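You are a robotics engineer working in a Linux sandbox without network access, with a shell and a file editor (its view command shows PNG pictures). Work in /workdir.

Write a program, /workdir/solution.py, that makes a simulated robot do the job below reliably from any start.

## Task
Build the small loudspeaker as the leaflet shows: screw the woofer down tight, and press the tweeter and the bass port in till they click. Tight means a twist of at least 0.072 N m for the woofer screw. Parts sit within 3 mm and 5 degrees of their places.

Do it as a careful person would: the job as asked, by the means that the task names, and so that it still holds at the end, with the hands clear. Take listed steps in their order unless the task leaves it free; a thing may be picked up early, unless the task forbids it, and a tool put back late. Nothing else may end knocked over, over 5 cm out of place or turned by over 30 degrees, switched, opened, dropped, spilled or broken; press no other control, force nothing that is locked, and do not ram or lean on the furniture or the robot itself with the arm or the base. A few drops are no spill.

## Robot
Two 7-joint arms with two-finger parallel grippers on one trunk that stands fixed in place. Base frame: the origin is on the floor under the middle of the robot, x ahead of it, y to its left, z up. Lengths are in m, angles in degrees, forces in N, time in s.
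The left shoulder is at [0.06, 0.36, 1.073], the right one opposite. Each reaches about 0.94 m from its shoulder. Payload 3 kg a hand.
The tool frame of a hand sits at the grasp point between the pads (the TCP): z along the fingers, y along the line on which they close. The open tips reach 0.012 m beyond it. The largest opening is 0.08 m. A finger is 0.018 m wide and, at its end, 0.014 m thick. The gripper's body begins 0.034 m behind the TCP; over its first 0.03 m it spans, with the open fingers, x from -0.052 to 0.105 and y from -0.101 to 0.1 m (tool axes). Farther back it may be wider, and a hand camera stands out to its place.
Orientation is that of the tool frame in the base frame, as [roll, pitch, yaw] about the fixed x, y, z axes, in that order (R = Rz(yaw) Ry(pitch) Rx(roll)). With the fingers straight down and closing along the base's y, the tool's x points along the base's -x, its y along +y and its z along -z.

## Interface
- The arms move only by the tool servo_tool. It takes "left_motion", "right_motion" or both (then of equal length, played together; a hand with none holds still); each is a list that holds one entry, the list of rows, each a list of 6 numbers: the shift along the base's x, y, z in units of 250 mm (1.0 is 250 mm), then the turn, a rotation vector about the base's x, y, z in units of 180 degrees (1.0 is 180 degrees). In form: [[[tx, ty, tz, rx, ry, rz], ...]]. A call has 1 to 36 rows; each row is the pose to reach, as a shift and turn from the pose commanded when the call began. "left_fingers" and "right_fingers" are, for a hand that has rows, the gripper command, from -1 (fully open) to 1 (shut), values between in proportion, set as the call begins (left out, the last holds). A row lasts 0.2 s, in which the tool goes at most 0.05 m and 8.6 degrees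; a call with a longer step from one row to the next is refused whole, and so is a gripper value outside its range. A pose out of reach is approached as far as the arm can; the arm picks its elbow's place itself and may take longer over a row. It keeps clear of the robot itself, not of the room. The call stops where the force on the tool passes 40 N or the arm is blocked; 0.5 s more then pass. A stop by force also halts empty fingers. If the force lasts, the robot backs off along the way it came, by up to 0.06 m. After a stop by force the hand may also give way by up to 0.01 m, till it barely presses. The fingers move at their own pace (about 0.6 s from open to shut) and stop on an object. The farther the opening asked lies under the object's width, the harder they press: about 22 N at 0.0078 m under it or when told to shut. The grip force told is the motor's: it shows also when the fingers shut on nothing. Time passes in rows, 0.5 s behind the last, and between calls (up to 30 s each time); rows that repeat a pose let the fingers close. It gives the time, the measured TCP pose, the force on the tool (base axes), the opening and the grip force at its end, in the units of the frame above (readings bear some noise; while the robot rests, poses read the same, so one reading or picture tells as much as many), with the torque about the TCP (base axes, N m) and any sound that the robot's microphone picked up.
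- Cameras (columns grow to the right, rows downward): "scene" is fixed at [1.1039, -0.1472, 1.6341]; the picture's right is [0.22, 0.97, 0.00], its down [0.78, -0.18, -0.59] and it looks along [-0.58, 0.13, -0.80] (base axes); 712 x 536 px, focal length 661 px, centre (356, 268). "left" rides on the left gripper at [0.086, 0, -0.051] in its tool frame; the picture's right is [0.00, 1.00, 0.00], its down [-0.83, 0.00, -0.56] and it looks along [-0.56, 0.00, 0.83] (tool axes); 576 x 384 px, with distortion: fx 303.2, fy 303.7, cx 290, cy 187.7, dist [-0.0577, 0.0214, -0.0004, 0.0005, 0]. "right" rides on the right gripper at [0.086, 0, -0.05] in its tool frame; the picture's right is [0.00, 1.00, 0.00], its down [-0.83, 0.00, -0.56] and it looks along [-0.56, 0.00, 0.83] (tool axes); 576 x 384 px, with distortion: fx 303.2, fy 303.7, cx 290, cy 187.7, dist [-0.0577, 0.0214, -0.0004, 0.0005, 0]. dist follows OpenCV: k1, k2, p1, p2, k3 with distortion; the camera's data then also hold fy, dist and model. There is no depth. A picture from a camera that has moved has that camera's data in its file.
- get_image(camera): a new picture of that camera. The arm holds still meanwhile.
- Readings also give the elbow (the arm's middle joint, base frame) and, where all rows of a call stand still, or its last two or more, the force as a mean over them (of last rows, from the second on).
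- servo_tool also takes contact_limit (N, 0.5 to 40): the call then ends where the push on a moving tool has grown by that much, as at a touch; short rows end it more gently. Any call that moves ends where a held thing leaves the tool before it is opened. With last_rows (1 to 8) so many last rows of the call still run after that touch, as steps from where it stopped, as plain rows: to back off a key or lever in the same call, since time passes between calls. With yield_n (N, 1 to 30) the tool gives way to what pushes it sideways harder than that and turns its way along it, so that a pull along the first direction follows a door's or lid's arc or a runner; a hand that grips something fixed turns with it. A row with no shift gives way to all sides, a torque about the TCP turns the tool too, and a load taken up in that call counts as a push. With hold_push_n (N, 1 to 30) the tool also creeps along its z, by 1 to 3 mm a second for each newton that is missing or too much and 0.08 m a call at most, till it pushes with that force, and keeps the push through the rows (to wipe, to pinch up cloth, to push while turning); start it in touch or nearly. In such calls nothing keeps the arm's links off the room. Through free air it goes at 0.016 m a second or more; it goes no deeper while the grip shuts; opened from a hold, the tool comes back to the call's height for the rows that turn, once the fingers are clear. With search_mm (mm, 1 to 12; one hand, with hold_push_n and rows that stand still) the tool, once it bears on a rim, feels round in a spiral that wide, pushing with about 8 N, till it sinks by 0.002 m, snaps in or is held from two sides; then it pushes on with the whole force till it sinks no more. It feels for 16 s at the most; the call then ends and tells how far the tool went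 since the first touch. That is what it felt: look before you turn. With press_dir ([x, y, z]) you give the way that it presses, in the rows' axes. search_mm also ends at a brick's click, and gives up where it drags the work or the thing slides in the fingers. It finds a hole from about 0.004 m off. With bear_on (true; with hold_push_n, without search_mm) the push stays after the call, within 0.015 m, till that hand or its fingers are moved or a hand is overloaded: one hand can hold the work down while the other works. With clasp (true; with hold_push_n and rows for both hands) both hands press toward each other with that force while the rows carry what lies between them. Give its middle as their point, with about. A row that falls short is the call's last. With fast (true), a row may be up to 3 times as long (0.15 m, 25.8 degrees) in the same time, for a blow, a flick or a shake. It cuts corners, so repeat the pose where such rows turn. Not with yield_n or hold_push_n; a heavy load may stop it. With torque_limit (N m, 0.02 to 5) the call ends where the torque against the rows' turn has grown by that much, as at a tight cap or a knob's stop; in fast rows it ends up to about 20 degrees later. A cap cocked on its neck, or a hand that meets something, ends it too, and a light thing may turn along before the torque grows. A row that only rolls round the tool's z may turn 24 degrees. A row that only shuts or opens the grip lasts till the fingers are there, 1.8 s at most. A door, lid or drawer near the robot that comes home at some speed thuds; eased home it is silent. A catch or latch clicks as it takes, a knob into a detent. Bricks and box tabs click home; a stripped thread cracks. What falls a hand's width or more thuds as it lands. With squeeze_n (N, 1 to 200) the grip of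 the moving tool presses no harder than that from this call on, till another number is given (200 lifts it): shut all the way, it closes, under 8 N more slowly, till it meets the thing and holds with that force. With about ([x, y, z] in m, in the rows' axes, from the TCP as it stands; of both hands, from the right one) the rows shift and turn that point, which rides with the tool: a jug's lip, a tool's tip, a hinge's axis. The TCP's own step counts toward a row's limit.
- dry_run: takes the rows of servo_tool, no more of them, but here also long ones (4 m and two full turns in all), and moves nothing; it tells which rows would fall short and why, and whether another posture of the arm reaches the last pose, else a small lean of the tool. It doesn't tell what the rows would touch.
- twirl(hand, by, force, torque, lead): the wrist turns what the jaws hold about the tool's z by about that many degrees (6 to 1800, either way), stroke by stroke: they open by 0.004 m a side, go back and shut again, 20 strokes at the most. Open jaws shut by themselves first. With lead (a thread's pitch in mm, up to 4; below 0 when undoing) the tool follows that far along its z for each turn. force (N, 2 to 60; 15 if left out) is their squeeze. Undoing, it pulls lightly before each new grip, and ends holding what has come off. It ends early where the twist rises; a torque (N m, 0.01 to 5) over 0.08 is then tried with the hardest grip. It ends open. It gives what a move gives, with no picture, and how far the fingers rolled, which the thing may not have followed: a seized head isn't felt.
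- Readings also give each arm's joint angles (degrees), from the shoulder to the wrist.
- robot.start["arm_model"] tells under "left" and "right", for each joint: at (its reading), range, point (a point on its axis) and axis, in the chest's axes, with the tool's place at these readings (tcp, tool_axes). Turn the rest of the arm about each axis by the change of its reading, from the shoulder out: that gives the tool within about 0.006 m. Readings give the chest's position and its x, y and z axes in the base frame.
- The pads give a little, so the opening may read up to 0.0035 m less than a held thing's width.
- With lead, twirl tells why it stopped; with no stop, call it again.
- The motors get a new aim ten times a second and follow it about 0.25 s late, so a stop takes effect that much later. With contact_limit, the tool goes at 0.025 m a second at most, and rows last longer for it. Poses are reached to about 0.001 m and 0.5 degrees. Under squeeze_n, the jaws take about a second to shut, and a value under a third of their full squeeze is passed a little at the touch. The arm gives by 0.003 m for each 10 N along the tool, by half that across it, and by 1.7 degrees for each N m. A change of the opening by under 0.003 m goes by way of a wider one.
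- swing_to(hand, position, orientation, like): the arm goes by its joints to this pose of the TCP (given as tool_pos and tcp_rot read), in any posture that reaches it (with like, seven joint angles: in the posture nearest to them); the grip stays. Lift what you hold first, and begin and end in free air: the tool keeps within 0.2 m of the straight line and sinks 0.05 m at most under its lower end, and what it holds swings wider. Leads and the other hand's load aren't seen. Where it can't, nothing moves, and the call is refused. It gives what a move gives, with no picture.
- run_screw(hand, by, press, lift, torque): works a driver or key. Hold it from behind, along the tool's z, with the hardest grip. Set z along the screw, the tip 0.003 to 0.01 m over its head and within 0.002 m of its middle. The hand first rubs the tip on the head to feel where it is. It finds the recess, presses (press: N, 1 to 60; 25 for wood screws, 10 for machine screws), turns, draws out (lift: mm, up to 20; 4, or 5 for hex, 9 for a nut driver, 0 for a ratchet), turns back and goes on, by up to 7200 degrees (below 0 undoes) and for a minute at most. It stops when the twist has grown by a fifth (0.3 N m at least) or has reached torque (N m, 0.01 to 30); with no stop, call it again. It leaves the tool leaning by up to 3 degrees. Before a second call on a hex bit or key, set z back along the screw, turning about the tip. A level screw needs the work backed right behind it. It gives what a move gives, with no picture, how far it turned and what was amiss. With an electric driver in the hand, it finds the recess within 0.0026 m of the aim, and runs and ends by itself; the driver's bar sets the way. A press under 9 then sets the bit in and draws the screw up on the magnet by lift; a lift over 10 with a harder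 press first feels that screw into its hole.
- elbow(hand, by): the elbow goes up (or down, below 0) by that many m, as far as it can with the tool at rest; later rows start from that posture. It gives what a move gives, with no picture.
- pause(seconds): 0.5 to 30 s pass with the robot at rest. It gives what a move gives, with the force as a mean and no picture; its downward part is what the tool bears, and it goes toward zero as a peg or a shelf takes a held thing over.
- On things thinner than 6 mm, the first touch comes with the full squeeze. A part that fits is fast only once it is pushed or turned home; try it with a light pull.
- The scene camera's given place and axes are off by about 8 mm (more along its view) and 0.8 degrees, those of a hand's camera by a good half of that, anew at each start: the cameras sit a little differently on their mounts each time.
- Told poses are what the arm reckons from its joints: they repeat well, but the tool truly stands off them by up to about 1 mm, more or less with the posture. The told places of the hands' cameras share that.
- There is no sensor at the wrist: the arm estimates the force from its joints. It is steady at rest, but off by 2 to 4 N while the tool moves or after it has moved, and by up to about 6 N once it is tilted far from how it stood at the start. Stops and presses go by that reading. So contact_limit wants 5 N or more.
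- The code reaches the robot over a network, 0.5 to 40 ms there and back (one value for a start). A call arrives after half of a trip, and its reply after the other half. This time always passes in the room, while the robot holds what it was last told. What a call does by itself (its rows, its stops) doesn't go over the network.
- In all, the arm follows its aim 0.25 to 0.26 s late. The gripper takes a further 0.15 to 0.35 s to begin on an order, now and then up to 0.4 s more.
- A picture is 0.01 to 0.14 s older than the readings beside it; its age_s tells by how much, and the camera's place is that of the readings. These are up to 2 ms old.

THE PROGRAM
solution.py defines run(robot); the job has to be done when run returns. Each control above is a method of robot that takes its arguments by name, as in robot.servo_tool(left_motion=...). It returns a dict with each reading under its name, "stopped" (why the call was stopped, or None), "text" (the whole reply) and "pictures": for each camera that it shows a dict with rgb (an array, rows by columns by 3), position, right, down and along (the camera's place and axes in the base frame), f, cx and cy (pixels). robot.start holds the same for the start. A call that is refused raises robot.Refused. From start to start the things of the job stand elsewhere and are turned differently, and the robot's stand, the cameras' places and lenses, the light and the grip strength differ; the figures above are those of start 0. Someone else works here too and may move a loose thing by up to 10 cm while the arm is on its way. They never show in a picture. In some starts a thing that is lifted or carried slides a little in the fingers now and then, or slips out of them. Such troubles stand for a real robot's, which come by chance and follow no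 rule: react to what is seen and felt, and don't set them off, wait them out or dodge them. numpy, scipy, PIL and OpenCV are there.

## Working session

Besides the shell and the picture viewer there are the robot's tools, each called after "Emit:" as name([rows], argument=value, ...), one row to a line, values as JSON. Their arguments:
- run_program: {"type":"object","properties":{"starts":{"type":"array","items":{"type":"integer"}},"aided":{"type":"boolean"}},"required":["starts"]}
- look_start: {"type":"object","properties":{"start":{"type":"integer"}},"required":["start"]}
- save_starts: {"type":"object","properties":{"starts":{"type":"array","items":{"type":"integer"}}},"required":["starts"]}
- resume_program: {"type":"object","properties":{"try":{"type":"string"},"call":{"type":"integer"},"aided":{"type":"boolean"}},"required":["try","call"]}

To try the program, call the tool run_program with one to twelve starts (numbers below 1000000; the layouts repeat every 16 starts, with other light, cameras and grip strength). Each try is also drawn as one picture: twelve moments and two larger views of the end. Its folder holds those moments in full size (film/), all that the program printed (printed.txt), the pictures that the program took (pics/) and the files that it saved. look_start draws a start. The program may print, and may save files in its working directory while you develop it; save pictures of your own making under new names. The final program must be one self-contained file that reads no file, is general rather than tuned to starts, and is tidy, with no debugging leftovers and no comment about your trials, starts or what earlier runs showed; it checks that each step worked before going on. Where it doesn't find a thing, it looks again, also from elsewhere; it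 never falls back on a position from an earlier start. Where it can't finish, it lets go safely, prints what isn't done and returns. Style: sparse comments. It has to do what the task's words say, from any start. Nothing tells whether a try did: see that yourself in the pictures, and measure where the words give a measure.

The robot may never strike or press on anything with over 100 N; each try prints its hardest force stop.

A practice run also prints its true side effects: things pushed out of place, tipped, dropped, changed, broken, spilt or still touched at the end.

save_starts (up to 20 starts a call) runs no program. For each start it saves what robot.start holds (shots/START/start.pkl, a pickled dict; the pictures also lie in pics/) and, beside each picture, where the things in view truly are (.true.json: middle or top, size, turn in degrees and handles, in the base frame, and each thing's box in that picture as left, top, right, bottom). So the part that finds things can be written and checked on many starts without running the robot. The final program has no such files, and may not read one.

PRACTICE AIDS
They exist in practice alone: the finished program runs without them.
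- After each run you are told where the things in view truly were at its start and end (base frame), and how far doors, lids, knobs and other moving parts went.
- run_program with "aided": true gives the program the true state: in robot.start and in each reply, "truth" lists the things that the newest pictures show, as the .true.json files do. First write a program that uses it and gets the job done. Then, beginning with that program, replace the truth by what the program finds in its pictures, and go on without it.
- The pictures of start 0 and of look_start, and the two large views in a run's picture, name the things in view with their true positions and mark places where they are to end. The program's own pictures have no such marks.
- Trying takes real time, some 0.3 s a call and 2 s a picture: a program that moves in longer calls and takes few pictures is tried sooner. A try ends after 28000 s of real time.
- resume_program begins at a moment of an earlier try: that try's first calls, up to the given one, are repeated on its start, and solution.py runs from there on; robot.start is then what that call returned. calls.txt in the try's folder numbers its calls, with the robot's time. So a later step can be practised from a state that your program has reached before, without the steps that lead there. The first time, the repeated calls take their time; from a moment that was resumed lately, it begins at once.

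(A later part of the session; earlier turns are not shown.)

Emit:
run_program(starts=[4,0,3,9], aided=true)

```text
start 4: the program ran to its end; ended at 532 s after 230 calls; force stops 0; side effects: none; picture: runs/056_start4/film.png
truly, at the start (base frame, m): loudspeaker cabinet middle [0.555, -0.012, 0.78], turned 0.0 degrees; woofer middle [0.429, -0.017, 0.753], turned -84.0 degrees; woofer screw middle [0.447, 0.144, 0.74], turned 47.0 degrees; woofer screw middle [0.596, 0.128, 0.74], turned 179.0 degrees; woofer screw middle [0.545, -0.137, 0.74], turned -87.0 degrees; woofer screw middle [0.811, -0.063, 0.74], turned 147.0 degrees; tweeter middle [0.374, -0.115, 0.742], turned -115.0 degrees; bass port middle [0.396, 0.127, 0.762], turned -122.0 degrees; electric cross screwdriver middle [0.741, 0.073, 0.889], turned 23.0 degrees; loudspeaker leaflet middle [0.621, 0.322, 0.863], turned 14.0 degrees; way bar (green end pushed in: it drives in; red: o middle [0.743, 0.069, 0.838], slid to 0.005 (shut -0.005, open 0.005); electric cross screwdriver shaft middle [0.741, 0.074, 0.785], turned to -0.0 degrees (shut 0.0, open 360.0); yellow screwdriver block middle [0.741, 0.074, 0.765], turned 23.0 degrees; power valve middle [0.899, 0.068, 0.804], turned -75.0 degrees; woofer screw block middle [0.715, -0.027, 0.742], turned 0.0 degrees; power valve middle [0.899, -0.012, 0.804], turned -130.0 degrees
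truly, at the end (base frame, m): loudspeaker cabinet middle [0.555, -0.012, 0.78], turned 0.0 degrees; woofer middle [0.555, -0.012, 0.819], turned -90.0 degrees; woofer screw middle [0.436, 0.145, 0.733], turned 76.0 degrees; woofer screw middle [0.596, 0.128, 0.74], turned 179.0 degrees; woofer screw middle [0.545, -0.137, 0.74], turned -87.0 degrees; woofer screw middle [0.811, -0.063, 0.74], turned 147.0 degrees; tweeter middle [0.374, -0.115, 0.742], turned -115.0 degrees; bass port middle [0.394, 0.096, 0.762], turned 179.0 degrees
truly, parts that move: way bar (green end pushed in: it drives in; red: o slides from -5 (shut) to 5 (open) mm: 5 at the start, 5 to 5 on the way, 5 at the end; electric cross screwdriver shaft turns from 0 (shut) to 360 (open) degrees: -0 at the start, -0 to -0 on the way, -0 at the end
Setback: Trouble('FUMBLED') call 78 pic 25 ['fit', 'fetch', 'spoilt']
Setback: Trouble('the screw is not where it was seen') call 130 pic 43 ['fit', 'fetch', 'lay_out', 'spoilt', 'take', 'grasp', 'locate']
Setback: Trouble('the screw is not where it was seen') call 174 pic 59 ['fit', 'fetch', 'lay_out', 'spoilt', 'take', 'grasp', 'locate']
Setback: Trouble('the screw is not where it was seen') call 228 pic 77 ['fit', 'fetch', 'lay_out', 'spoilt', 'take', 'grasp', 'locate']
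Not done: put the screws in.
calls 230 t 531.5

start 0: the program ran to its end; ended at 388 s after 177 calls; force stops 0; side effects: none; picture: runs/056_start0/film.png
truly, at the start (base frame, m): loudspeaker cabinet middle [0.555, -0.012, 0.78], turned 0.0 degrees; woofer middle [0.404, -0.02, 0.753], turned 114.0 degrees; woofer screw middle [0.566, -0.139, 0.74], turned 154.0 degrees; woofer screw middle [0.489, 0.136, 0.74], turned -74.0 degrees; woofer screw middle [0.629, 0.003, 0.74], turned 1.0 degrees; woofer screw middle [0.482, -0.067, 0.74], turned -170.0 degrees; tweeter middle [0.394, 0.14, 0.742], turned 108.0 degrees; bass port middle [0.421, 0.076, 0.762], turned 168.0 degrees; loudspeaker leaflet middle [0.674, 0.306, 0.863], turned 15.0 degrees; electric cross screwdriver middle [0.764, 0.071, 0.889], turned 26.0 degrees; way bar (green end pushed in: it drives in; red: o middle [0.767, 0.066, 0.838], slid to 0.005 (shut -0.005, open 0.005); electric cross screwdriver shaft middle [0.764, 0.071, 0.785], turned to -0.0 degrees (shut 0.0, open 360.0); yellow screwdriver block middle [0.764, 0.071, 0.765], turned 26.0 degrees; cross screwdriver middle [0.756, -0.103, 0.745], turned 2.0 degrees; woofer screw block middle [0.715, -0.027, 0.742], turned 0.0 degrees
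truly, at the end (base frame, m): loudspeaker cabinet middle [0.555, -0.012, 0.78], turned 0.0 degrees; woofer middle [0.555, -0.012, 0.819], turned -180.0 degrees; woofer screw middle [0.566, -0.139, 0.74], turned 154.0 degrees; woofer screw middle [0.497, 0.133, 0.733], turned -97.0 degrees; woofer screw middle [0.629, 0.003, 0.74], turned 1.0 degrees; woofer screw middle [0.482, -0.067, 0.74], turned -170.0 degrees; tweeter middle [0.394, 0.14, 0.742], turned 108.0 degrees; bass port middle [0.421, 0.076, 0.762], turned 168.0 degrees
truly, parts that move: way bar (green end pushed in: it drives in; red: o slides from -5 (shut) to 5 (open) mm: 5 at the start, 5 to 5 on the way, 5 at the end; electric cross screwdriver shaft turns from 0 (shut) to 360 (open) degrees: -0 at the start, -0 to -0 on the way, -0 at the end
Setback: Trouble('FUMBLED') call 65 pic 21 ['fit', 'fetch', 'spoilt']
Setback: NoWay('no room to take the screw') call 93 pic 32 ['fit', 'fetch']
Setback: NoWay('no room to take the screw') call 126 pic 45 ['fit', 'fetch']
Setback: NoWay('no room to take the screw') call 174 pic 62 ['fit', 'fetch']
Not done: put the screws in.
calls 177 t 387.8

start 3: the program ran to its end; ended at 557 s after 235 calls; force stops 0; side effects: none; picture: runs/056_start3/film.png
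truly, at the start (base frame, m): loudspeaker cabinet middle [0.527, -0.002, 0.78], turned 3.0 degrees; woofer middle [0.538, 0.168, 0.753], turned -91.0 degrees; woofer screw middle [0.365, -0.05, 0.74], turned 75.0 degrees; woofer screw middle [0.61, 0.133, 0.74], turned -167.0 degrees; woofer screw middle [0.607, -0.142, 0.74], turned 38.0 degrees; woofer screw middle [0.628, 0.029, 0.74], turned 100.0 degrees; tweeter middle [0.411, 0.141, 0.742], turned 161.0 degrees; bass port middle [0.389, -0.006, 0.762], turned 173.0 degrees; loudspeaker leaflet middle [0.576, 0.328, 0.863], turned 2.0 degrees; electric cross screwdriver middle [0.717, 0.112, 0.889], turned -17.0 degrees; way bar (green end pushed in: it drives in; red: o middle [0.715, 0.108, 0.838], slid to 0.005 (shut -0.005, open 0.005); electric cross screwdriver shaft middle [0.717, 0.113, 0.785], turned to -0.0 degrees (shut 0.0, open 360.0); yellow screwdriver block middle [0.717, 0.113, 0.765], turned -17.0 degrees; cross screwdriver middle [0.74, -0.1, 0.745], turned -11.0 degrees
truly, at the end (base frame, m): loudspeaker cabinet middle [0.527, -0.002, 0.78], turned 3.0 degrees; woofer middle [0.527, -0.003, 0.819], turned -87.0 degrees; woofer screw middle [0.365, -0.05, 0.74], turned 75.0 degrees; woofer screw middle [0.515, 0.163, 0.733], turned 106.0 degrees; woofer screw middle [0.607, -0.142, 0.74], turned 38.0 degrees; woofer screw middle [0.628, 0.029, 0.74], turned 100.0 degrees; tweeter middle [0.411, 0.141, 0.742], turned 161.0 degrees; bass port middle [0.389, -0.006, 0.762], turned 173.0 degrees
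truly, parts that move: way bar (green end pushed in: it drives in; red: o slides from -5 (shut) to 5 (open) mm: 5 at the start, 5 to 5 on the way, 5 at the end; electric cross screwdriver shaft turns from 0 (shut) to 360 (open) degrees: -0 at the start, -0 to -0 on the way, -0 at the end
Setback: Trouble('FUMBLED') call 78 pic 25 ['fit', 'fetch', 'spoilt']
Setback: NoWay('no free place for the screw') call 125 pic 39 ['fit', 'fetch', 'lay_out']
Setback: NoWay('no way to place the screw') call 179 pic 54 ['fit', 'way_to_place']
Setback: NoWay('no room to take the screw') call 232 pic 71 ['fit', 'fetch']
Not done: put the screws in.
calls 235 t 556.6

start 9: the program ran to its end; ended at 787 s after 340 calls; force stops 0; side effects: none; picture: runs/056_start9/film.png
truly, at the start (base frame, m): loudspeaker cabinet middle [0.562, -0.002, 0.78], turned 3.0 degrees; woofer middle [0.404, 0.03, 0.753], turned -102.0 degrees; woofer screw middle [0.545, 0.124, 0.74], turned -96.0 degrees; woofer screw middle [0.839, 0.025, 0.74], turned -143.0 degrees; woofer screw middle [0.482, 0.031, 0.74], turned 15.0 degrees; woofer screw middle [0.659, 0.009, 0.74], turned 57.0 degrees; tweeter middle [0.534, 0.17, 0.742], turned -98.0 degrees; bass port middle [0.412, -0.126, 0.762], turned 63.0 degrees; loudspeaker leaflet middle [0.578, 0.358, 0.863], turned 6.0 degrees; cross screwdriver middle [0.752, -0.105, 0.745], turned 1.0 degrees; electric cross screwdriver middle [0.707, 0.09, 0.889], turned 13.0 degrees; woofer screw block middle [0.715, -0.027, 0.742], turned 0.0 degrees; way bar (green end pushed in: it drives in; red: o middle [0.708, 0.086, 0.838], slid to 0.005 (shut -0.005, open 0.005); driver valve middle [0.899, -0.092, 0.786], turned -115.0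 degrees; power valve middle [0.899, -0.012, 0.804], turned -130.0 degrees; electric cross screwdriver shaft middle [0.707, 0.091, 0.785], turned to -0.0 degrees (shut 0.0, open 360.0)
truly, at the end (base frame, m): loudspeaker cabinet middle [0.577, -0.049, 0.78], turned 3.0 degrees; woofer middle [0.578, -0.049, 0.819], turned -82.0 degrees; woofer screw middle [0.431, -0.037, 0.733], turned -57.0 degrees; woofer screw middle [0.839, 0.025, 0.74], turned -143.0 degrees; woofer screw middle [0.482, 0.031, 0.74], turned 15.0 degrees; woofer screw middle [0.659, 0.009, 0.74], turned 57.0 degrees; tweeter middle [0.534, 0.17, 0.742], turned -98.0 degrees; bass port middle [0.412, -0.126, 0.762], turned 63.0 degrees
truly, parts that move: way bar (green end pushed in: it drives in; red: o slides from -5 (shut) to 5 (open) mm: 5 at the start, 5 to 5 on the way, 5 at the end; electric cross screwdriver shaft turns from 0 (shut) to 360 (open) degrees: -0 at the start, -0 to -0 on the way, -0 at the end
Setback: Trouble('FUMBLED') call 74 pic 23 ['fit', 'fetch', 'spoilt']
  call 154 feel<gauge<gauge<gauge_beside< ['stopped in row 9 (right hand): the held thing left the tool; the commanded pose is now the']
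Setback: Trouble('the screw left the fingers') call 155 pic 43 ['fit', 'gauge_beside', 'gauge', 'gauge', 'feel', 'servo']
Setback: Trouble('the screw is not where it was seen') call 265 pic 72 ['fit', 'gauge_beside', 'empty_hands', 'set_down', 'put_down', 'locate']
Setback: NoWay('no room to take the screw') call 338 pic 97 ['fit', 'fetch']
Not done: put the screws in.
calls 340 t 787.2
```

```bash
cd /workdir; cat dev/lg.sh; grep -v "pic [0-9]" runs/056_start4/log.txt | awk '$1>=78 || /#/' | tail -n +12 | cut -c1-220 | grep -v "follow_route" | head -60
```

```text
#!/bin/bash
# lg.sh run from to [extra grep -v pattern]: compact log between calls
awk -v a=$2 -v b=$3 '{ if ($1 ~ /^[0-9]+$/) k=$1; if (k>=a && k<=b) print }' /workdir/runs/$1/log.txt | grep -v "view_about\|close_views\|sink<\|# search\|# map" | grep -v "${4:-NOTHING}" | sed 's/np.float64//g; s/<follow_route//; s/<fetch<fit//; s/<spoilt//; s/ t[0-9.]* / /; s/ F\[[^]]*\]//; s/<travel//; s/<insert<fit//; s/, /,/g' | cut -c1-${W:-150}
   # in_seat 0.91 woofer err [-0.1 -0.6 -0.2] yaw -0.0 tilt 0.5/0 off [ 0.  -0.2 -0.2] -0.1
78 t170.3 r move<spoilt<fetch<fit [0.4347, 0.1504, 0.7843] [179.9, -9.8, -109.8] w0.0189 F[-0.5, 1.4, 0.2] q[32, 46, 25, 97, -27, 52, 0] 
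   # SETBACK Trouble('FUMBLED') 
   # search port 9 [(np.float64(0.87), [395.0, 126.0, 730.0], 0)]
   # search tweeter 9 [(np.float64(0.78), [373.0, -116.0, 730.0], 0)]
   # search screw 9 [(np.float64(0.57), [812.0, -64.0, 730.0], 0), (np.float64(0.54), [545.0, -137.0, 730.0], 0), (np.float64(0.53), [595.0, 127.0, 730.0], 0), (np.float64(0.41), [572.0, -48.0, 831.0], 85), (np.float64(0
   # map [('cabinet', [555.0, -12.0]), ('leaflet', [645.0, 228.0]), ('stand', [740.0, 74.0]), ('driver', [740.0, 73.0]), ('block', [715.0, -27.0]), ('rack', [937.0, -12.0]), ('hand driver', [637.0, -101.0]), ('wall', [0.
107 t252.7 r swing_home<park<travel<close_views<clear_doubts<look_round [0.4798, -0.3797, 1.2001] [-180.0, 0.1, 179.9] w0.0189 F[-0.3, 1.8, 1.2] q[-1, -25, -1, 126, 0, 80, -2] 
113 t271.5 l swing_home<park<travel<approach<grasp<take<spoilt<make_room<fetch<fit [0.4998, 0.31, 1.2895] [-180.0, 0.0, 179.9] w0.0678 F[0.6, -1.6, 0.7] q[2, -19, 3, 107, 1, 92, 6] 
   # locate 0.69 port err [-1.1  0.3  0.5] yaw -58.0 tilt 0.0/0
116 t278.5 r feel<grasp<take<spoilt<make_room<fetch<fit [0.3941, 0.1278, 0.8016] [180.0, 0.0, -139.9] w0.0499 F[0.4, 0.2, 1.8] q[34, 34, 21, 117, -22, 33, 30] 
117 t279.4 r feel<grasp<take<spoilt<make_room<fetch<fit [0.3947, 0.128, 0.7948] [180.0, 0.0, -139.9] w0.0499 F[-1.8, 1.2, 2.1] q[34, 35, 21, 116, -23, 32, 31] 
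118 t281.3 r fingers<grasp<take<spoilt<make_room<fetch<fit [0.3947, 0.1281, 0.795] [180.0, 0.0, -139.9] w0.0339 F[-1.1, 0.5, 2.0] q[34, 35, 21, 116, -23, 32, 31] 
119 t282.8 r fingers<grasp<take<spoilt<make_room<fetch<fit [0.3947, 0.1281, 0.795] [180.0, 0.0, -139.9] w0.0339 F[-1.1, 0.6, 1.6] q[34, 35, 21, 116, -23, 32, 31] 
   # gripped 0.68 port err [-0.5  0.3 -0.5] yaw -58.0 tilt 0.7/0 hand [40.1  0.   0. ]
123 t288.3 r feel<put_down<set_down<make_room<fetch<fit [0.3949, 0.0956, 0.7952] [179.5, -0.7, 160.3] w0.0339 F[0.5, 1.0, 3.4] q[43, 30, 10, 123, -9, 27, 79] 
124 t290.2 r fingers<release<put_down<set_down<make_room<fetch<fit [0.3951, 0.0955, 0.7942] [179.5, -0.7, 160.3] w0.0449 F[0.5, -0.7, 2.0] q[43, 30, 10, 123, -9, 27, 80] 
125 t291.5 r rise<release<put_down<set_down<make_room<fetch<fit [0.3948, 0.0954, 0.8249] [179.5, -0.7, 160.3] w0.0449 F[-1.5, -0.8, 2.1] q[42, 26, 11, 124, -8, 30, 79] 
   # locate 0.69 port err [-0.2  0.1  0.5] yaw -58.8 tilt 0.0/0
   # locate 0.36 screw err [-0.4 -2.7  0.9] yaw -81.0 tilt 81.0/81
   # locate raised Trouble('the screw is not where it was seen') last share 0.27
   # SETBACK Trouble('the screw is not where it was seen') 
   # search port 9 [(np.float64(0.9), [393.0, 96.0, 730.0], 0)]
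   # search tweeter 9 [(np.float64(0.75), [373.0, -116.0, 730.0], 0)]
   # search screw 9 [(np.float64(0.67), [545.0, -138.0, 730.0], 0), (np.float64(0.57), [595.0, 128.0, 730.0], 0), (np.float64(0.49), [811.0, -62.0, 730.0], 0), (np.float64(0.46), [445.0, 144.0, 732.0], 81)]
   # map [('cabinet', [555.0, -12.0]), ('leaflet', [645.0, 228.0]), ('stand', [741.0, 75.0]), ('driver', [740.0, 73.0]), ('block', [715.0, -26.0]), ('rack', [936.0, -11.0]), ('hand driver', [637.0, -100.0]), ('wall', [0.
159 t361.8 l swing_home<park<travel<close_views<clear_doubts<look_round [0.4999, 0.31, 1.2903] [-179.9, 0.0, 179.9] w0.0678 F[3.3, -1.2, 1.6] q[2, -19, 4, 107, 1, 92, 5] 
   # locate raised Trouble('the screw is not where it was seen') last share 0.30
   # SETBACK Trouble('the screw is not where it was seen') 
187 t419.5 r swing_home<park<travel<view_about<survey<look_round [0.4801, -0.3801, 1.2] [179.9, 0.0, -179.9] w0.0319 F[-1.0, -0.6, 3.1] q[-1, -25, -1, 126, 0, 80, -2] 
   # search port 9 [(np.float64(0.91), [393.0, 96.0, 730.0], 0)]
   # search tweeter 9 [(np.float64(0.77), [373.0, -116.0, 730.0], 0)]
   # search screw 9 [(np.float64(0.63), [545.0, -137.0, 730.0], 0), (np.float64(0.57), [595.0, 129.0, 730.0], 0), (np.float64(0.52), [812.0, -63.0, 730.0], 0), (np.float64(0.5), [445.0, 143.0, 732.0], 81)]
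   # map [('cabinet', [555.0, -12.0]), ('leaflet', [645.0, 228.0]), ('stand', [741.0, 74.0]), ('driver', [741.0, 73.0]), ('block', [715.0, -27.0]), ('rack', [936.0, -11.0]), ('hand driver', [637.0, -100.0]), ('wall', [0.
205 t469.5 r swing_home<park<travel<close_views<clear_doubts<look_round [0.4804, -0.3798, 1.1995] [179.8, 0.1, 179.9] w0.0319 F[-1.5, -0.1, 1.2] q[-1, -25, -1, 126, 0, 80, -2] 
213 t487.6 l swing_home<park<travel<close_views<clear_doubts<look_round [0.5001, 0.3101, 1.2897] [-179.9, 0.1, 179.7] w0.0678 F[2.2, -0.6, 1.1] q[2, -19, 4, 107, 1, 92, 5] 
   # locate raised Trouble('the screw is not where it was seen') last share 0.25
   # SETBACK Trouble('the screw is not where it was seen') 
```

```bash
cd /workdir; sed -n '/^66 /,$p' runs/056_start0/log.txt | cut -c1-300 | grep -v "follow_route\|pic [0-9]* .*survey" | head -40; echo; sed -n '/^100 /,$p' runs/056_start3/log.txt | cut -c1-260 | grep -v "follow_route\|pic [0-9]* .*survey" | head -70
```

```text
   # search port 9 [(np.float64(0.86), [421.0, 76.0, 730.0], 0)]
   # search tweeter 9 [(np.float64(0.83), [394.0, 139.0, 730.0], 0)]
   # search screw 9 [(np.float64(0.71), [482.0, -68.0, 730.0], 0), (np.float64(0.62), [629.0, 1.0, 730.0], 0), (np.float64(0.52), [565.0, -141.0, 730.0], 0), (np.float64(0.46), [488.0, 135.0, 732.0], 81), (np.float64(0.4), [840.0, -107.0, 732.0], 81), (np.float64(0.39), [411.0, 80.0, 731.0], 92)]
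   # map [('cabinet', [555.0, -13.0]), ('leaflet', [703.0, 213.0]), ('stand', [765.0, 70.0]), ('driver', [765.0, 69.0]), ('block', [715.0, -28.0]), ('rack', [936.0, -14.0]), ('hand driver', [653.0, -110.0]), ('wall', [0.0, 510.0]), ('port', [421.0, 76.0]), ('tweeter', [394.0, 139.0]), ('screw', [482
90 pic 31 right close_views<clear_doubts<look_round
93 pic 32 right close_views<clear_doubts<look_round
   # SETBACK NoWay('no room to take the screw') 
   # search port 9 [(np.float64(0.87), [421.0, 76.0, 730.0], 0)]
   # search tweeter 9 [(np.float64(0.88), [394.0, 139.0, 730.0], 0)]
   # search screw 9 [(np.float64(0.69), [566.0, -141.0, 730.0], 0), (np.float64(0.66), [629.0, 2.0, 730.0], 0), (np.float64(0.55), [482.0, -68.0, 730.0], 0), (np.float64(0.55), [488.0, 135.0, 732.0], 81)]
   # map [('cabinet', [555.0, -13.0]), ('leaflet', [703.0, 213.0]), ('stand', [765.0, 70.0]), ('driver', [765.0, 69.0]), ('block', [715.0, -28.0]), ('rack', [936.0, -14.0]), ('hand driver', [653.0, -110.0]), ('wall', [0.0, 510.0]), ('port', [421.0, 76.0]), ('tweeter', [394.0, 139.0]), ('screw', [566
116 pic 42 left close_views<clear_doubts<look_round
120 pic 43 left close_views<clear_doubts<look_round
123 pic 44 left close_views<clear_doubts<look_round
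126 pic 45 left close_views<clear_doubts<look_round
   # SETBACK NoWay('no room to take the screw') 
   # search port 9 [(np.float64(0.87), [421.0, 76.0, 730.0], 0)]
   # search tweeter 9 [(np.float64(0.86), [394.0, 139.0, 730.0], 0)]
   # search screw 9 [(np.float64(0.65), [483.0, -68.0, 730.0], 0), (np.float64(0.6), [629.0, 2.0, 730.0], 0), (np.float64(0.57), [566.0, -141.0, 730.0], 0), (np.float64(0.58), [488.0, 134.0, 732.0], 81)]
   # map [('cabinet', [555.0, -13.0]), ('leaflet', [702.0, 213.0]), ('stand', [764.0, 71.0]), ('driver', [765.0, 70.0]), ('block', [715.0, -28.0]), ('rack', [936.0, -14.0]), ('hand driver', [653.0, -110.0]), ('wall', [0.0, 510.0]), ('port', [421.0, 76.0]), ('tweeter', [394.0, 139.0])] doubts [(np.fl
149 pic 55 left close_views<clear_doubts<look_round
153 pic 56 left close_views<clear_doubts<look_round
154 t334.5 l retreat<park<travel<close_views<clear_doubts<look_round [0.4656, -0.0685, 1.2001] [179.9, 14.8, 179.9] w0.0682 F[0.5, -2.1, -0.3] q[49, -1, 1, 104, -12, 68, 53] 
155 t336.8 l swing_home<retreat<park<travel<close_views<clear_doubts<look_round [0.4996, 0.3097, 1.2905] [-179.8, -0.1, 179.8] w0.0682 F[1.3, -1.9, 0.4] q[2, -19, 3, 106, 1, 93, 5] 
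159 pic 57 right close_views<clear_doubts<look_round
162 pic 58 right close_views<clear_doubts<look_round
164 pic 59 right close_views<clear_doubts<look_round
167 pic 60 right close_views<clear_doubts<look_round
170 pic 61 right close_views<clear_doubts<look_round
174 pic 62 right close_views<clear_doubts<look_round
   # SETBACK NoWay('no room to take the screw') 
177 t387.8 r swing_home<park [0.4801, -0.38, 1.1996] [-179.8, 0.1, -179.9] w0.0186 F[-0.3, 2.1, -0.3] q[-1, -25, -2, 126, -1, 80, -2] 

   # search port 9 [(np.float64(0.87), [389.0, -5.0, 730.0], 0)]
   # search tweeter 9 [(np.float64(0.82), [412.0, 142.0, 730.0], 0)]
   # search screw 9 [(np.float64(0.65), [628.0, 29.0, 730.0], 0), (np.float64(0.55), [607.0, -143.0, 730.0], 0), (np.float64(0.44), [364.0, -50.0, 730.0], 0), (np.float64(0.42), [823.0, -113.0, 732.0], 81), (np.float64(0.38), [609.0, 134.0, 732.0], 81), (np.fl
   # map [('cabinet', [527.0, -2.0]), ('leaflet', [580.0, 231.0]), ('stand', [718.0, 113.0]), ('driver', [719.0, 110.0]), ('block', [715.0, -28.0]), ('rack', [937.0, -13.0]), ('hand driver', [639.0, -82.0]), ('wall', [0.0, 510.0]), ('port', [389.0, -5.0]), ('t
105 pic 35 right close_views<clear_doubts<look_round
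108 pic 36 right close_views<clear_doubts<look_round
111 pic 37 right close_views<clear_doubts<look_round
114 pic 38 right close_views<clear_doubts<look_round
118 t267.3 r swing_home<park<travel<approach<grasp<take<spoilt<lay_out<fetch<fit [0.48, -0.3804, 1.2002] [179.9, 0.2, -179.9] w0.0799 F[0.3, -1.1, 0.7] q[-1, -25, -2, 126, -1, 80, -2] 
120 pic 39 left grasp<take<spoilt<lay_out<fetch<fit
   # locate 0.56 screw err [0.6 0.2 0.9] yaw 88.9 tilt 81.0/80
121 t272.6 l feel<grasp<take<spoilt<lay_out<fetch<fit [0.608, 0.1457, 0.7507] [179.9, 0.0, -167.2] w0.0314 F[0.9, 1.9, 0.4] q[13, 39, 7, 116, -11, 26, 42] 
122 t273.7 l feel<grasp<take<spoilt<lay_out<fetch<fit [0.6083, 0.1466, 0.7443] [179.9, 0.0, -167.2] w0.0314 F[0.1, 0.1, 0.5] q[13, 40, 7, 116, -11, 26, 42] 
123 t274.9 l feel<grasp<take<spoilt<lay_out<fetch<fit [0.6083, 0.1467, 0.7423] [180.0, 0.0, -167.2] w0.0314 F[0.4, 0.6, 2.9] q[13, 40, 7, 115, -11, 25, 42] 
124 t276.8 l fingers<grasp<take<spoilt<lay_out<fetch<fit [0.6084, 0.1462, 0.7423] [180.0, 0.0, -167.2] w0.0192 F[0.0, -1.2, 2.9] q[13, 40, 7, 115, -11, 25, 42] 
125 t278.3 l fingers<grasp<take<spoilt<lay_out<fetch<fit [0.6084, 0.1463, 0.7423] [180.0, 0.0, -167.2] w0.0192 F[-0.2, -1.1, 3.1] q[13, 40, 7, 115, -11, 25, 42] 
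   # SETBACK NoWay('no free place for the screw') 
   # search port 9 [(np.float64(0.84), [388.0, -5.0, 730.0], 0)]
   # search tweeter 9 [(np.float64(0.87), [411.0, 141.0, 730.0], 0)]
   # search screw 9 [(np.float64(0.7), [606.0, -143.0, 730.0], 0), (np.float64(0.57), [628.0, 28.0, 730.0], 0), (np.float64(0.49), [364.0, -50.0, 730.0], 0)]
   # map [('cabinet', [526.0, -2.0]), ('leaflet', [580.0, 231.0]), ('stand', [718.0, 113.0]), ('driver', [718.0, 111.0]), ('block', [715.0, -28.0]), ('rack', [937.0, -13.0]), ('hand driver', [639.0, -82.0]), ('wall', [0.0, 510.0]), ('port', [388.0, -5.0]), ('t
150 t342.8 l swing_home<park<travel<close_views<clear_doubts<look_round [0.5, 0.3101, 1.2902] [-180.0, 0.2, 179.9] w0.0192 F[-0.3, 0.5, 0.0] q[1, -19, 5, 107, 2, 92, 5] 
153 pic 49 right close_views<clear_doubts<look_round
157 pic 50 right close_views<clear_doubts<look_round
161 pic 51 right close_views<clear_doubts<look_round
164 pic 52 right close_views<clear_doubts<look_round
   # way_to_place raised NoWay('no way to place the screw') last share 0.23
166 t380.0 r swing_home<park<travel<put_down<set_down<empty_hands<fit [0.4803, -0.3802, 1.2001] [179.9, 0.2, -180.0] w0.0799 F[0.5, -0.5, 0.6] q[-1, -25, -1, 126, 0, 80, -2] 
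168 t388.0 l feel<put_down<set_down<empty_hands<fit [0.5171, 0.1612, 0.7434] [179.8, -5.1, 105.2] w0.0192 F[0.1, 1.9, -0.1] q[18, 32, 4, 132, -18, 21, -36] ['touch']
169 t389.0 l feel<put_down<set_down<empty_hands<fit [0.5172, 0.1612, 0.7434] [179.8, -5.1, 105.2] w0.0192 F[2.4, 0.5, 0.4] q[18, 32, 4, 132, -18, 21, -36] ['touch']
170 t390.8 l fingers<release<put_down<set_down<empty_hands<fit [0.5172, 0.1611, 0.7434] [179.8, -5.1, 105.2] w0.0303 F[2.2, 0.1, 0.9] q[18, 32, 4, 132, -18, 21, -36] 
171 t392.1 l rise<release<put_down<set_down<empty_hands<fit [0.517, 0.1611, 0.7732] [179.8, -5.1, 105.3] w0.0303 F[1.9, 1.5, 0.0] q[17, 27, 6, 133, -17, 24, -37] 
175 pic 53 left close_views<clear_doubts<put_down<set_down<empty_hands<fit
179 pic 54 left close_views<clear_doubts<put_down<set_down<empty_hands<fit
   # SETBACK NoWay('no way to place the screw') 
   # search port 9 [(np.float64(0.87), [388.0, -5.0, 730.0], 0)]
   # search tweeter 9 [(np.float64(0.82), [411.0, 142.0, 730.0], 0)]
   # search screw 9 [(np.float64(0.66), [606.0, -142.0, 730.0], 0), (np.float64(0.56), [628.0, 29.0, 730.0], 0), (np.float64(0.48), [363.0, -50.0, 730.0], 0), (np.float64(0.5), [505.0, 161.0, 732.0], 81)]
   # map [('cabinet', [526.0, -2.0]), ('leaflet', [580.0, 232.0]), ('stand', [718.0, 113.0]), ('driver', [718.0, 110.0]), ('block', [715.0, -28.0]), ('rack', [936.0, -14.0]), ('hand driver', [639.0, -81.0]), ('wall', [0.0, 510.0]), ('port', [388.0, -5.0]), ('t
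204 pic 64 right close_views<clear_doubts<look_round
207 pic 65 right close_views<clear_doubts<look_round
209 t479.1 r swing_home<park<travel<close_views<clear_doubts<look_round [0.4805, -0.38, 1.1998] [-180.0, 0.1, -179.9] w0.0799 F[1.7, 0.1, 0.1] q[-1, -25, -1, 126, -1, 80, -2] 
212 pic 66 left close_views<clear_doubts<look_round
216 pic 67 left close_views<clear_doubts<look_round
217 t505.9 l retreat<park<travel<close_views<clear_doubts<look_round [0.6357, 0.0318, 1.1984] [179.8, -4.8, -160.4] w0.0303 F[1.6, -0.2, -1.8] q[37, 24, -12, 67, 8, 93, 46] 
218 t507.9 l swing_home<retreat<park<travel<close_views<clear_doubts<look_round [0.4999, 0.31, 1.29] [-179.8, -0.1, -179.9] w0.0303 F[1.5, 1.3, -1.5] q[2, -19, 3, 107, 1, 92, 6] 
222 pic 68 right close_views<clear_doubts<look_round
225 pic 69 right close_views<clear_doubts<look_round
228 pic 70 right close_views<clear_doubts<look_round
232 pic 71 right close_views<clear_doubts<look_round
   # SETBACK NoWay('no room to take the screw') 
```

```bash
cd /workdir; sed -n '/^100 /,$p' runs/056_start9/log.txt | cut -c1-240 | grep -v "follow_route\|pic [0-9]* .*survey" | head -190
```

```text
101 pic 34 right close_views<clear_doubts<look_round
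105 pic 35 left close_views<clear_doubts<look_round
109 pic 36 left close_views<clear_doubts<look_round
112 pic 37 left grasp<drag<make_room<fetch<fit
   # locate 0.59 cabinet err [-0.3 -0.9 -0. ] yaw 0.2 tilt 0.0/0
113 t272.7 l feel<grasp<drag<make_room<fetch<fit [0.5565, 0.0866, 0.8328] [-179.9, 0.2, -176.8] w0.03 F[-1.5, -1.3, 0.6] q[16, 26, 12, 124, -10, 32, 39] 
114 t273.6 l feel<grasp<drag<make_room<fetch<fit [0.5569, 0.0867, 0.8266] [-179.9, 0.3, -176.8] w0.03 F[-0.7, -0.2, 0.3] q[17, 26, 12, 124, -10, 31, 39] 
115 t275.6 l fingers<grasp<drag<make_room<fetch<fit [0.5569, 0.0871, 0.8265] [180.0, 0.2, -176.7] w0.02 F[-1.1, 1.8, 0.5] q[17, 26, 12, 123, -10, 31, 39] 
116 t277.1 l fingers<grasp<drag<make_room<fetch<fit [0.557, 0.0871, 0.8265] [180.0, 0.2, -176.8] w0.02 F[-1.6, 1.9, -0.3] q[17, 26, 12, 123, -10, 31, 39] 
117 t280.0 l move<drag<make_room<fetch<fit [0.571, 0.043, 0.8266] [180.0, 0.2, -176.9] w0.02 F[-2.2, 3.0, 0.9] q[20, 31, 12, 116, -11, 34, 42] 
118 t282.0 l fingers<release<drag<make_room<fetch<fit [0.5709, 0.042, 0.8265] [180.0, 0.2, -176.8] w0.0312 F[-1.3, -0.5, -0.4] q[20, 31, 12, 116, -11, 34, 42] 
119 t283.3 l rise<release<drag<make_room<fetch<fit [0.5715, 0.0426, 0.8567] [180.0, 0.2, -176.9] w0.0312 F[-1.2, -1.0, -0.5] q[20, 27, 12, 116, -9, 38, 41] 
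120 pic 38 left drag<make_room<fetch<fit
   # locate 0.62 cabinet err [ 0.1 -0.8  0. ] yaw 0.3 tilt 0.0/0
123 pic 39 left grasp<take<spoilt<lay_out<fetch<fit
   # locate 0.44 screw err [-0.4 -0.8  0.9] yaw -79.4 tilt 81.0/81
124 t290.3 l feel<grasp<take<spoilt<lay_out<fetch<fit [0.533, 0.1152, 0.7505] [-179.9, -5.1, 128.4] w0.032 F[-0.4, -0.5, -0.3] q[11, 35, 14, 124, -22, 28, -8] 
125 t291.2 l feel<grasp<take<spoilt<lay_out<fetch<fit [0.5335, 0.116, 0.7446] [-179.9, -5.1, 128.4] w0.032 F[-1.0, -1.2, 0.0] q[12, 36, 14, 124, -23, 28, -8] 
126 t292.8 l feel<grasp<take<spoilt<lay_out<fetch<fit [0.5336, 0.1164, 0.7432] [-179.9, -5.1, 128.4] w0.032 F[-1.0, -0.4, 0.7] q[12, 36, 14, 124, -23, 28, -8] ['touch']
127 t293.9 l feel<grasp<take<spoilt<lay_out<fetch<fit [0.5337, 0.1164, 0.7432] [-179.9, -5.1, 128.4] w0.032 F[-1.9, -1.9, 0.1] q[12, 36, 14, 124, -23, 28, -8] ['touch']
128 t295.6 l fingers<grasp<take<spoilt<lay_out<fetch<fit [0.5337, 0.1164, 0.7432] [-179.9, -5.1, 128.4] w0.0192 F[-2.1, -1.8, 0.8] q[12, 36, 14, 124, -23, 28, -8] 
129 t297.1 l fingers<grasp<take<spoilt<lay_out<fetch<fit [0.5337, 0.1164, 0.7432] [-179.9, -5.1, 128.4] w0.0192 F[-2.0, -1.7, 0.7] q[12, 36, 14, 124, -23, 28, -8] 
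132 t303.4 l feel<put_down<lay_out<fetch<fit [0.4734, 0.1023, 0.743] [-179.9, -5.0, 98.3] w0.0192 F[-0.2, -0.6, 1.0] q[13, 32, 16, 132, -34, 23, -23] ['touch']
133 t304.5 l feel<put_down<lay_out<fetch<fit [0.4734, 0.1023, 0.743] [-179.9, -5.0, 98.3] w0.0192 F[-0.8, 0.6, 0.4] q[13, 32, 16, 132, -34, 23, -23] ['touch']
134 t306.5 l fingers<release<put_down<lay_out<fetch<fit [0.4734, 0.1023, 0.743] [-179.9, -5.0, 98.3] w0.0304 F[-0.3, 0.2, 1.1] q[13, 32, 16, 132, -34, 23, -23] 
135 t307.8 l rise<release<put_down<lay_out<fetch<fit [0.4733, 0.1025, 0.7724] [-179.9, -5.0, 98.3] w0.0304 F[-1.3, 0.1, -0.1] q[10, 28, 19, 134, -31, 26, -26] 
137 t312.5 l swing_home<park<travel<close_views<clear_doubts<put_down<lay_out<fetch<fit [0.4997, 0.3094, 1.2898] [-179.9, 0.0, -180.0] w0.0304 F[-1.3, -0.7, 0.0] q[0, -19, 5, 107, 2, 92, 5] 
139 pic 40 right close_views<clear_doubts<put_down<lay_out<fetch<fit
141 pic 41 right close_views<clear_doubts<put_down<lay_out<fetch<fit
143 pic 42 right grasp<take<spoilt<fetch<fit
   # locate 0.39 screw err [-0.1  2.3  1.8] yaw -83.1 tilt 75.1/81
144 t327.3 r feel<grasp<take<spoilt<fetch<fit [0.4611, 0.1041, 0.7516] [-180.0, -30.1, 3.1] w0.0184 F[1.7, 0.7, 1.2] q[27, 44, 24, 113, -91, 34, -59] 
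145 t328.2 r feel<grasp<take<spoilt<fetch<fit [0.4614, 0.1044, 0.7455] [-180.0, -30.1, 3.1] w0.0184 F[0.0, 1.6, 0.1] q[28, 44, 23, 112, -92, 34, -58] 
146 t329.5 r feel<grasp<take<spoilt<fetch<fit [0.4613, 0.1044, 0.7452] [-180.0, -30.1, 3.1] w0.0184 F[0.9, 2.1, 0.6] q[28, 44, 23, 112, -92, 34, -58] ['touch']
147 t331.4 r fingers<grasp<take<spoilt<fetch<fit [0.4612, 0.1045, 0.746] [-180.0, -30.2, 3.1] w0.0076 F[-1.0, 1.5, 3.2] q[28, 44, 23, 112, -92, 34, -58] 
148 t333.0 r fingers<grasp<take<spoilt<fetch<fit [0.4612, 0.1045, 0.7459] [-180.0, -30.2, 3.1] w0.0076 F[-0.8, 1.3, 3.0] q[28, 44, 23, 112, -92, 34, -58] 
   # place (2, np.float64(88.00000000000003), np.float64(0.002))
151 pic 43 right aim<gauge_beside<fit
   # locate 0.45 cabinet err [0.1 0.5 0. ] yaw 0.6 tilt 0.0/0
   # held 0.22 screw err [-0.2 -0.7  0.7] yaw -27.7 tilt 0.6/4
152 t341.5 r move<aim<gauge_beside<fit [0.535, -0.0903, 0.8713] [178.1, 45.2, -89.9] w0.0076 F[-0.1, -2.4, 1.7] q[-45, 44, 66, 136, 20, 16, -100] 
153 t342.6 r sink<gauge<gauge<gauge_beside<fit [0.535, -0.0895, 0.8608] [178.6, 44.9, -89.6] w0.0076 F[-1.0, -2.1, 0.9] q[-44, 45, 65, 136, 20, 15, -100] 
154 t344.8 r feel<gauge<gauge<gauge_beside<fit [0.5352, -0.0902, 0.8537] [178.6, 44.9, -89.6] w0.0 F[-0.1, -0.3, 1.4] q[-43, 45, 64, 136, 20, 14, -100] ['stopped in row 9 (right hand): the held thing left the tool; the commanded pose is now
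155 t346.4 r feel<gauge<gauge<gauge_beside<fit [0.5351, -0.0902, 0.8537] [178.6, 44.8, -89.6] w0.01 F[-0.8, -0.5, 1.3] q[-43, 45, 64, 136, 20, 14, -100] 
   # SETBACK Trouble('the screw left the fingers') 
168 t368.4 r swing_home<park<travel<view_about<survey<look_round [0.4807, -0.3802, 1.1999] [179.9, 0.2, 179.8] w0.01 F[-0.4, -0.3, 0.4] q[-1, -25, -1, 126, 0, 80, -2] 
   # search port 9 [(np.float64(0.86), [411.0, -126.0, 730.0], 0)]
   # search tweeter 9 [(np.float64(0.86), [533.0, 171.0, 730.0], 0)]
   # search screw 9 [(np.float64(0.62), [659.0, 10.0, 730.0], 0), (np.float64(0.45), [835.0, -99.0, 734.0], 95), (np.float64(0.44), [540.0, -30.0, 832.0], 94), (np.float64(0.38), [481.0, 31.0, 730.0], 0), (np.float64(0.36), [840.0, 26.0, 73
   # map [('cabinet', [576.0, -47.0]), ('leaflet', [587.0, 262.0]), ('stand', [707.0, 93.0]), ('driver', [707.0, 91.0]), ('block', [715.0, -26.0]), ('rack', [936.0, -11.0]), ('hand driver', [650.0, -107.0]), ('wall', [0.0, 515.0]), ('port',
179 t416.5 l swing_home<park<travel<close_views<clear_doubts<look_round [0.5, 0.3095, 1.2897] [180.0, -0.3, -180.0] w0.0304 F[-2.4, 0.2, 1.0] q[2, -19, 3, 107, 1, 93, 6] 
181 pic 53 right close_views<clear_doubts<look_round
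183 pic 54 right close_views<clear_doubts<look_round
185 pic 55 right close_views<clear_doubts<look_round
188 pic 56 right close_views<clear_doubts<look_round
190 t440.4 r swing_home<park<travel<close_views<clear_doubts<look_round [0.4799, -0.3798, 1.1999] [-179.9, 0.0, -179.9] w0.01 F[0.1, 0.7, -0.2] q[-1, -25, -1, 126, -1, 80, -2] 
192 pic 57 left close_views<clear_doubts<look_round
196 pic 58 left close_views<clear_doubts<look_round
200 t467.9 l swing_home<park<travel<close_views<clear_doubts<look_round [0.4998, 0.3096, 1.2899] [179.9, -0.3, 179.9] w0.0304 F[-1.9, 0.4, 0.0] q[2, -19, 3, 107, 1, 93, 6] 
202 pic 59 right close_views<clear_doubts<look_round
204 pic 60 right close_views<clear_doubts<look_round
206 pic 61 right close_views<clear_doubts<look_round
208 pic 62 right close_views<clear_doubts<look_round
210 pic 63 right close_views<clear_doubts<look_round
212 pic 64 right close_views<clear_doubts<look_round
215 pic 65 left grasp<take<spoilt<lay_out<fetch<fit
   # locate 0.51 screw err [-0.3 -0.6 -0.4] yaw -79.1 tilt 86.8/92
216 t505.5 l feel<grasp<take<spoilt<lay_out<fetch<fit [0.5322, -0.0505, 0.8497] [-180.0, 15.0, 175.8] w0.0324 F[-3.0, -0.8, 0.4] q[26, 29, 15, 117, -37, 26, 67] 
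217 t506.4 l feel<grasp<take<spoilt<lay_out<fetch<fit [0.532, -0.0503, 0.8452] [-180.0, 15.0, 175.8] w0.0324 F[-1.8, -1.4, 0.0] q[26, 30, 15, 117, -38, 26, 67] 
218 t507.6 l feel<grasp<take<spoilt<lay_out<fetch<fit [0.5323, -0.0505, 0.8444] [179.9, 15.1, 175.8] w0.0324 F[-1.6, -0.3, 3.4] q[26, 30, 14, 117, -38, 26, 67] 
219 t509.5 l fingers<grasp<take<spoilt<lay_out<fetch<fit [0.5323, -0.0504, 0.844] [179.9, 15.1, 175.8] w0.008 F[-1.2, 0.2, 4.2] q[26, 30, 14, 117, -38, 26, 68] 
220 t511.1 l fingers<grasp<take<spoilt<lay_out<fetch<fit [0.5323, -0.0504, 0.844] [179.9, 15.1, 175.8] w0.008 F[-1.5, 0.0, 4.2] q[26, 30, 14, 117, -38, 26, 68] 
223 t517.4 l feel<put_down<lay_out<fetch<fit [0.4418, -0.0533, 0.7444] [179.9, 15.4, -154.5] w0.008 F[-1.9, -0.2, 0.8] q[54, 37, -6, 122, -34, 21, 106] ['touch']
224 t518.6 l feel<put_down<lay_out<fetch<fit [0.4419, -0.0535, 0.7444] [179.9, 15.4, -154.5] w0.008 F[-2.1, -1.0, -0.2] q[54, 37, -6, 122, -34, 21, 106] ['touch']
225 t520.5 l fingers<release<put_down<lay_out<fetch<fit [0.4425, -0.0528, 0.7441] [179.9, 15.4, -154.5] w0.0192 F[-1.9, -0.6, -1.0] q[54, 37, -6, 122, -34, 21, 106] 
226 t521.9 l rise<release<put_down<lay_out<fetch<fit [0.4422, -0.0531, 0.7743] [179.9, 15.4, -154.5] w0.0192 F[-1.5, -1.9, 0.2] q[53, 32, -5, 124, -32, 23, 104] 
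228 t527.3 l swing_home<park<travel<close_views<clear_doubts<put_down<lay_out<fetch<fit [0.4998, 0.3099, 1.2898] [-180.0, 0.0, -179.9] w0.0192 F[-1.3, -1.8, 0.2] q[3, -19, 3, 107, 1, 92, 6] 
230 pic 66 right close_views<clear_doubts<put_down<lay_out<fetch<fit
233 pic 67 right close_views<clear_doubts<put_down<lay_out<fetch<fit
235 t544.4 r swing_home<park<travel<approach<grasp<take<spoilt<fetch<fit [0.4799, -0.3795, 1.1998] [-179.9, 0.1, 179.7] w0.01 F[-0.8, -0.2, 0.0] q[-1, -25, -1, 126, -1, 80, -2] 
237 pic 68 left grasp<take<spoilt<fetch<fit
   # locate 0.37 screw err [-1.9 -1.3  0.9] yaw 56.8 tilt 81.0/81
238 t550.3 l feel<grasp<take<spoilt<fetch<fit [0.4392, -0.0544, 0.7503] [179.9, 5.0, -160.5] w0.0192 F[-1.8, 0.6, -0.1] q[32, 37, 13, 121, -33, 23, 92] 
239 t551.2 l feel<grasp<take<spoilt<fetch<fit [0.4387, -0.0552, 0.7454] [179.9, 5.0, -160.6] w0.0192 F[-1.6, 1.5, -0.6] q[33, 38, 13, 121, -33, 23, 93] 
240 t552.3 l feel<grasp<take<spoilt<fetch<fit [0.4384, -0.0552, 0.743] [180.0, 5.0, -160.6] w0.0188 F[-1.2, 0.4, 1.1] q[33, 38, 13, 121, -33, 23, 93] 
241 t554.1 l fingers<grasp<take<spoilt<fetch<fit [0.4382, -0.0551, 0.7429] [180.0, 5.0, -160.6] w0.008 F[-1.0, 1.0, 2.6] q[33, 38, 13, 121, -33, 23, 93] 
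242 t555.6 l fingers<grasp<take<spoilt<fetch<fit [0.4382, -0.0551, 0.7429] [180.0, 5.0, -160.6] w0.008 F[-1.1, 1.0, 2.9] q[33, 38, 13, 121, -33, 23, 93] 
245 pic 69 left comb<fit
   # locate 0.62 cabinet err [-0.2  0.3  0. ] yaw 0.5 tilt 0.0/0
246 t561.6 l comb<fit [0.5027, -0.0513, 0.8451] [-180.0, -39.9, -176.7] w0.0084 F[-2.3, 0.1, 1.1] q[10, 51, 34, 86, 0, 80, 43] 
247 t566.7 l comb<fit [0.5293, -0.0509, 0.8462] [-180.0, -39.9, -176.8] w0.0084 F[-3.4, 0.8, 0.0] q[11, 55, 32, 78, 0, 84, 42] 
248 t568.3 l fingers<comb<fit [0.5292, -0.0509, 0.8462] [-180.0, -39.9, -176.8] w0.008 F[-2.9, 1.2, -0.7] q[11, 55, 32, 78, 0, 84, 42] 
249 t569.2 l rise<comb<fit [0.5294, -0.0503, 0.8663] [-180.0, -39.9, -176.7] w0.008 F[-3.3, 2.5, -0.1] q[11, 53, 33, 78, 0, 86, 42] 
250 pic 70 left comb<fit
   # held 0.33 screw err [-0.4 -0.   0.4] yaw 16.9 tilt 30.1/33
   # place (0, np.float64(144.00000000000003), np.float64(0.002))
253 pic 71 left aim<gauge_beside<fit
   # locate 0.74 cabinet err [-0.  -0.5  0. ] yaw 0.6 tilt 0.0/0
   # held 0.33 screw err [-1.2 -0.3  0.6] yaw 14.0 tilt 0.1/3
254 t574.7 l move<aim<gauge_beside<fit [0.5315, -0.021, 0.8692] [179.4, -10.1, 148.8] w0.008 F[-1.7, -0.5, -0.1] q[7, 36, 35, 105, -22, 57, 22] 
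255 t575.8 l sink<gauge<gauge<gauge_beside<fit [0.532, -0.0221, 0.8607] [179.4, -10.1, 148.8] w0.008 F[-0.4, -0.2, -0.5] q[8, 36, 34, 105, -23, 57, 22] 
256 t577.8 l feel<gauge<gauge<gauge_beside<fit [0.5325, -0.0225, 0.8567] [179.4, -10.1, 148.8] w0.008 F[-1.2, -0.9, 1.6] q[8, 37, 34, 105, -23, 56, 22] ['touch']
257 t579.4 l feel<gauge<gauge<gauge_beside<fit [0.5325, -0.0222, 0.8567] [179.4, -10.1, 148.8] w0.008 F[-1.8, 0.0, 0.3] q[8, 37, 34, 105, -23, 56, 22] ['touch']
258 t580.3 l rise<gauge<gauge<gauge_beside<fit [0.5329, -0.0214, 0.8726] [179.4, -10.1, 148.8] w0.008 F[-1.4, 0.9, 0.3] q[8, 35, 35, 105, -22, 58, 21] 
   # gauge 1.2
260 t586.2 l feel<put_down<set_down<empty_hands<gauge_beside<fit [0.4422, -0.0365, 0.7566] [179.0, -9.9, -163.9] w0.008 F[-2.0, -0.2, 0.2] q[17, 39, 26, 120, -16, 32, 69] ['touch']
261 t587.3 l feel<put_down<set_down<empty_hands<gauge_beside<fit [0.4422, -0.0367, 0.7566] [179.0, -9.9, -163.9] w0.008 F[-3.1, 0.7, 0.7] q[17, 39, 26, 120, -16, 32, 69] ['touch']
262 t589.3 l fingers<release<put_down<set_down<empty_hands<gauge_beside<fit [0.4422, -0.0368, 0.7566] [179.0, -9.9, -163.9] w0.0192 F[-2.5, 1.0, 0.6] q[17, 39, 26, 120, -16, 32, 69] 
263 t590.6 l rise<release<put_down<set_down<empty_hands<gauge_beside<fit [0.442, -0.0367, 0.7866] [179.0, -9.9, -163.9] w0.0192 F[-2.6, -0.2, -1.0] q[16, 35, 28, 121, -14, 34, 68] 
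264 pic 72 left put_down<set_down<empty_hands<gauge_beside<fit
   # locate raised Trouble('the screw is not where it was seen') last share 0.15
265 t592.4 l fingers<take_back<put_down<set_down<empty_hands<gauge_beside<fit [0.4419, -0.0368, 0.7867] [179.1, -9.9, -163.9] w0.0 F[-1.9, -0.6, -0.3] q[16, 35, 28, 121, -14, 34, 68] 
   # SETBACK Trouble('the screw is not where it was seen') 
267 t597.5 l swing_home<park<travel<view_about<survey<look_round [0.4999, 0.3098, 1.2898] [-180.0, 0.3, -179.7] w0.0 F[-1.6, 0.9, 0.1] q[2, -19, 3, 107, 1, 92, 6] 
   # search port 9 [(np.float64(0.86), [411.0, -126.0, 730.0], 0)]
   # search tweeter 9 [(np.float64(0.8), [533.0, 171.0, 730.0], 0)]
   # search screw 9 [(np.float64(0.65), [659.0, 9.0, 730.0], 0), (np.float64(0.35), [481.0, 31.0, 730.0], 0), (np.float64(0.33), [840.0, 25.0, 730.0], 0), (np.float64(0.39), [839.0, 22.0, 728.0], 87), (np.float64(0.38), [426.0, -37.0, 754.0
   # map [('cabinet', [577.0, -49.0]), ('leaflet', [587.0, 263.0]), ('stand', [707.0, 92.0]), ('driver', [707.0, 91.0]), ('block', [715.0, -27.0]), ('rack', [937.0, -11.0]), ('hand driver', [650.0, -108.0]), ('wall', [0.0, 514.0]), ('port',
291 pic 82 right close_views<clear_doubts<look_round
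295 pic 83 right close_views<clear_doubts<look_round
299 pic 84 right close_views<clear_doubts<look_round
302 pic 85 right close_views<clear_doubts<look_round
304 t699.6 r swing_home<park<travel<close_views<clear_doubts<look_round [0.4795, -0.38, 1.1998] [180.0, 0.0, 179.9] w0.01 F[1.3, 0.2, 0.7] q[-1, -25, -2, 126, -1, 80, -2] 
306 pic 86 left close_views<clear_doubts<look_round
310 pic 87 left close_views<clear_doubts<look_round
314 t727.0 l swing_home<park<travel<close_views<clear_doubts<look_round [0.5, 0.3095, 1.29] [179.8, 0.0, -180.0] w0.0 F[-1.7, 0.3, -1.6] q[2, -19, 4, 107, 1, 92, 6] 
316 pic 88 right close_views<clear_doubts<look_round
319 pic 89 right close_views<clear_doubts<look_round
322 pic 90 right close_views<clear_doubts<look_round
325 pic 91 right close_views<clear_doubts<look_round
328 pic 92 right close_views<clear_doubts<look_round
330 pic 93 right close_views<clear_doubts<look_round
332 pic 94 right close_views<clear_doubts<look_round
334 pic 95 right close_views<clear_doubts<look_round
336 pic 96 right close_views<clear_doubts<look_round
338 pic 97 right close_views<clear_doubts<look_round
   # SETBACK NoWay('no room to take the screw') 
340 t787.2 r swing_home<park [0.4803, -0.3804, 1.1998] [179.7, 0.0, -179.9] w0.01 F[-1.1, 0.8, 0.2] q[-1, -25, -2, 125, 0, 80, -2] 
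```

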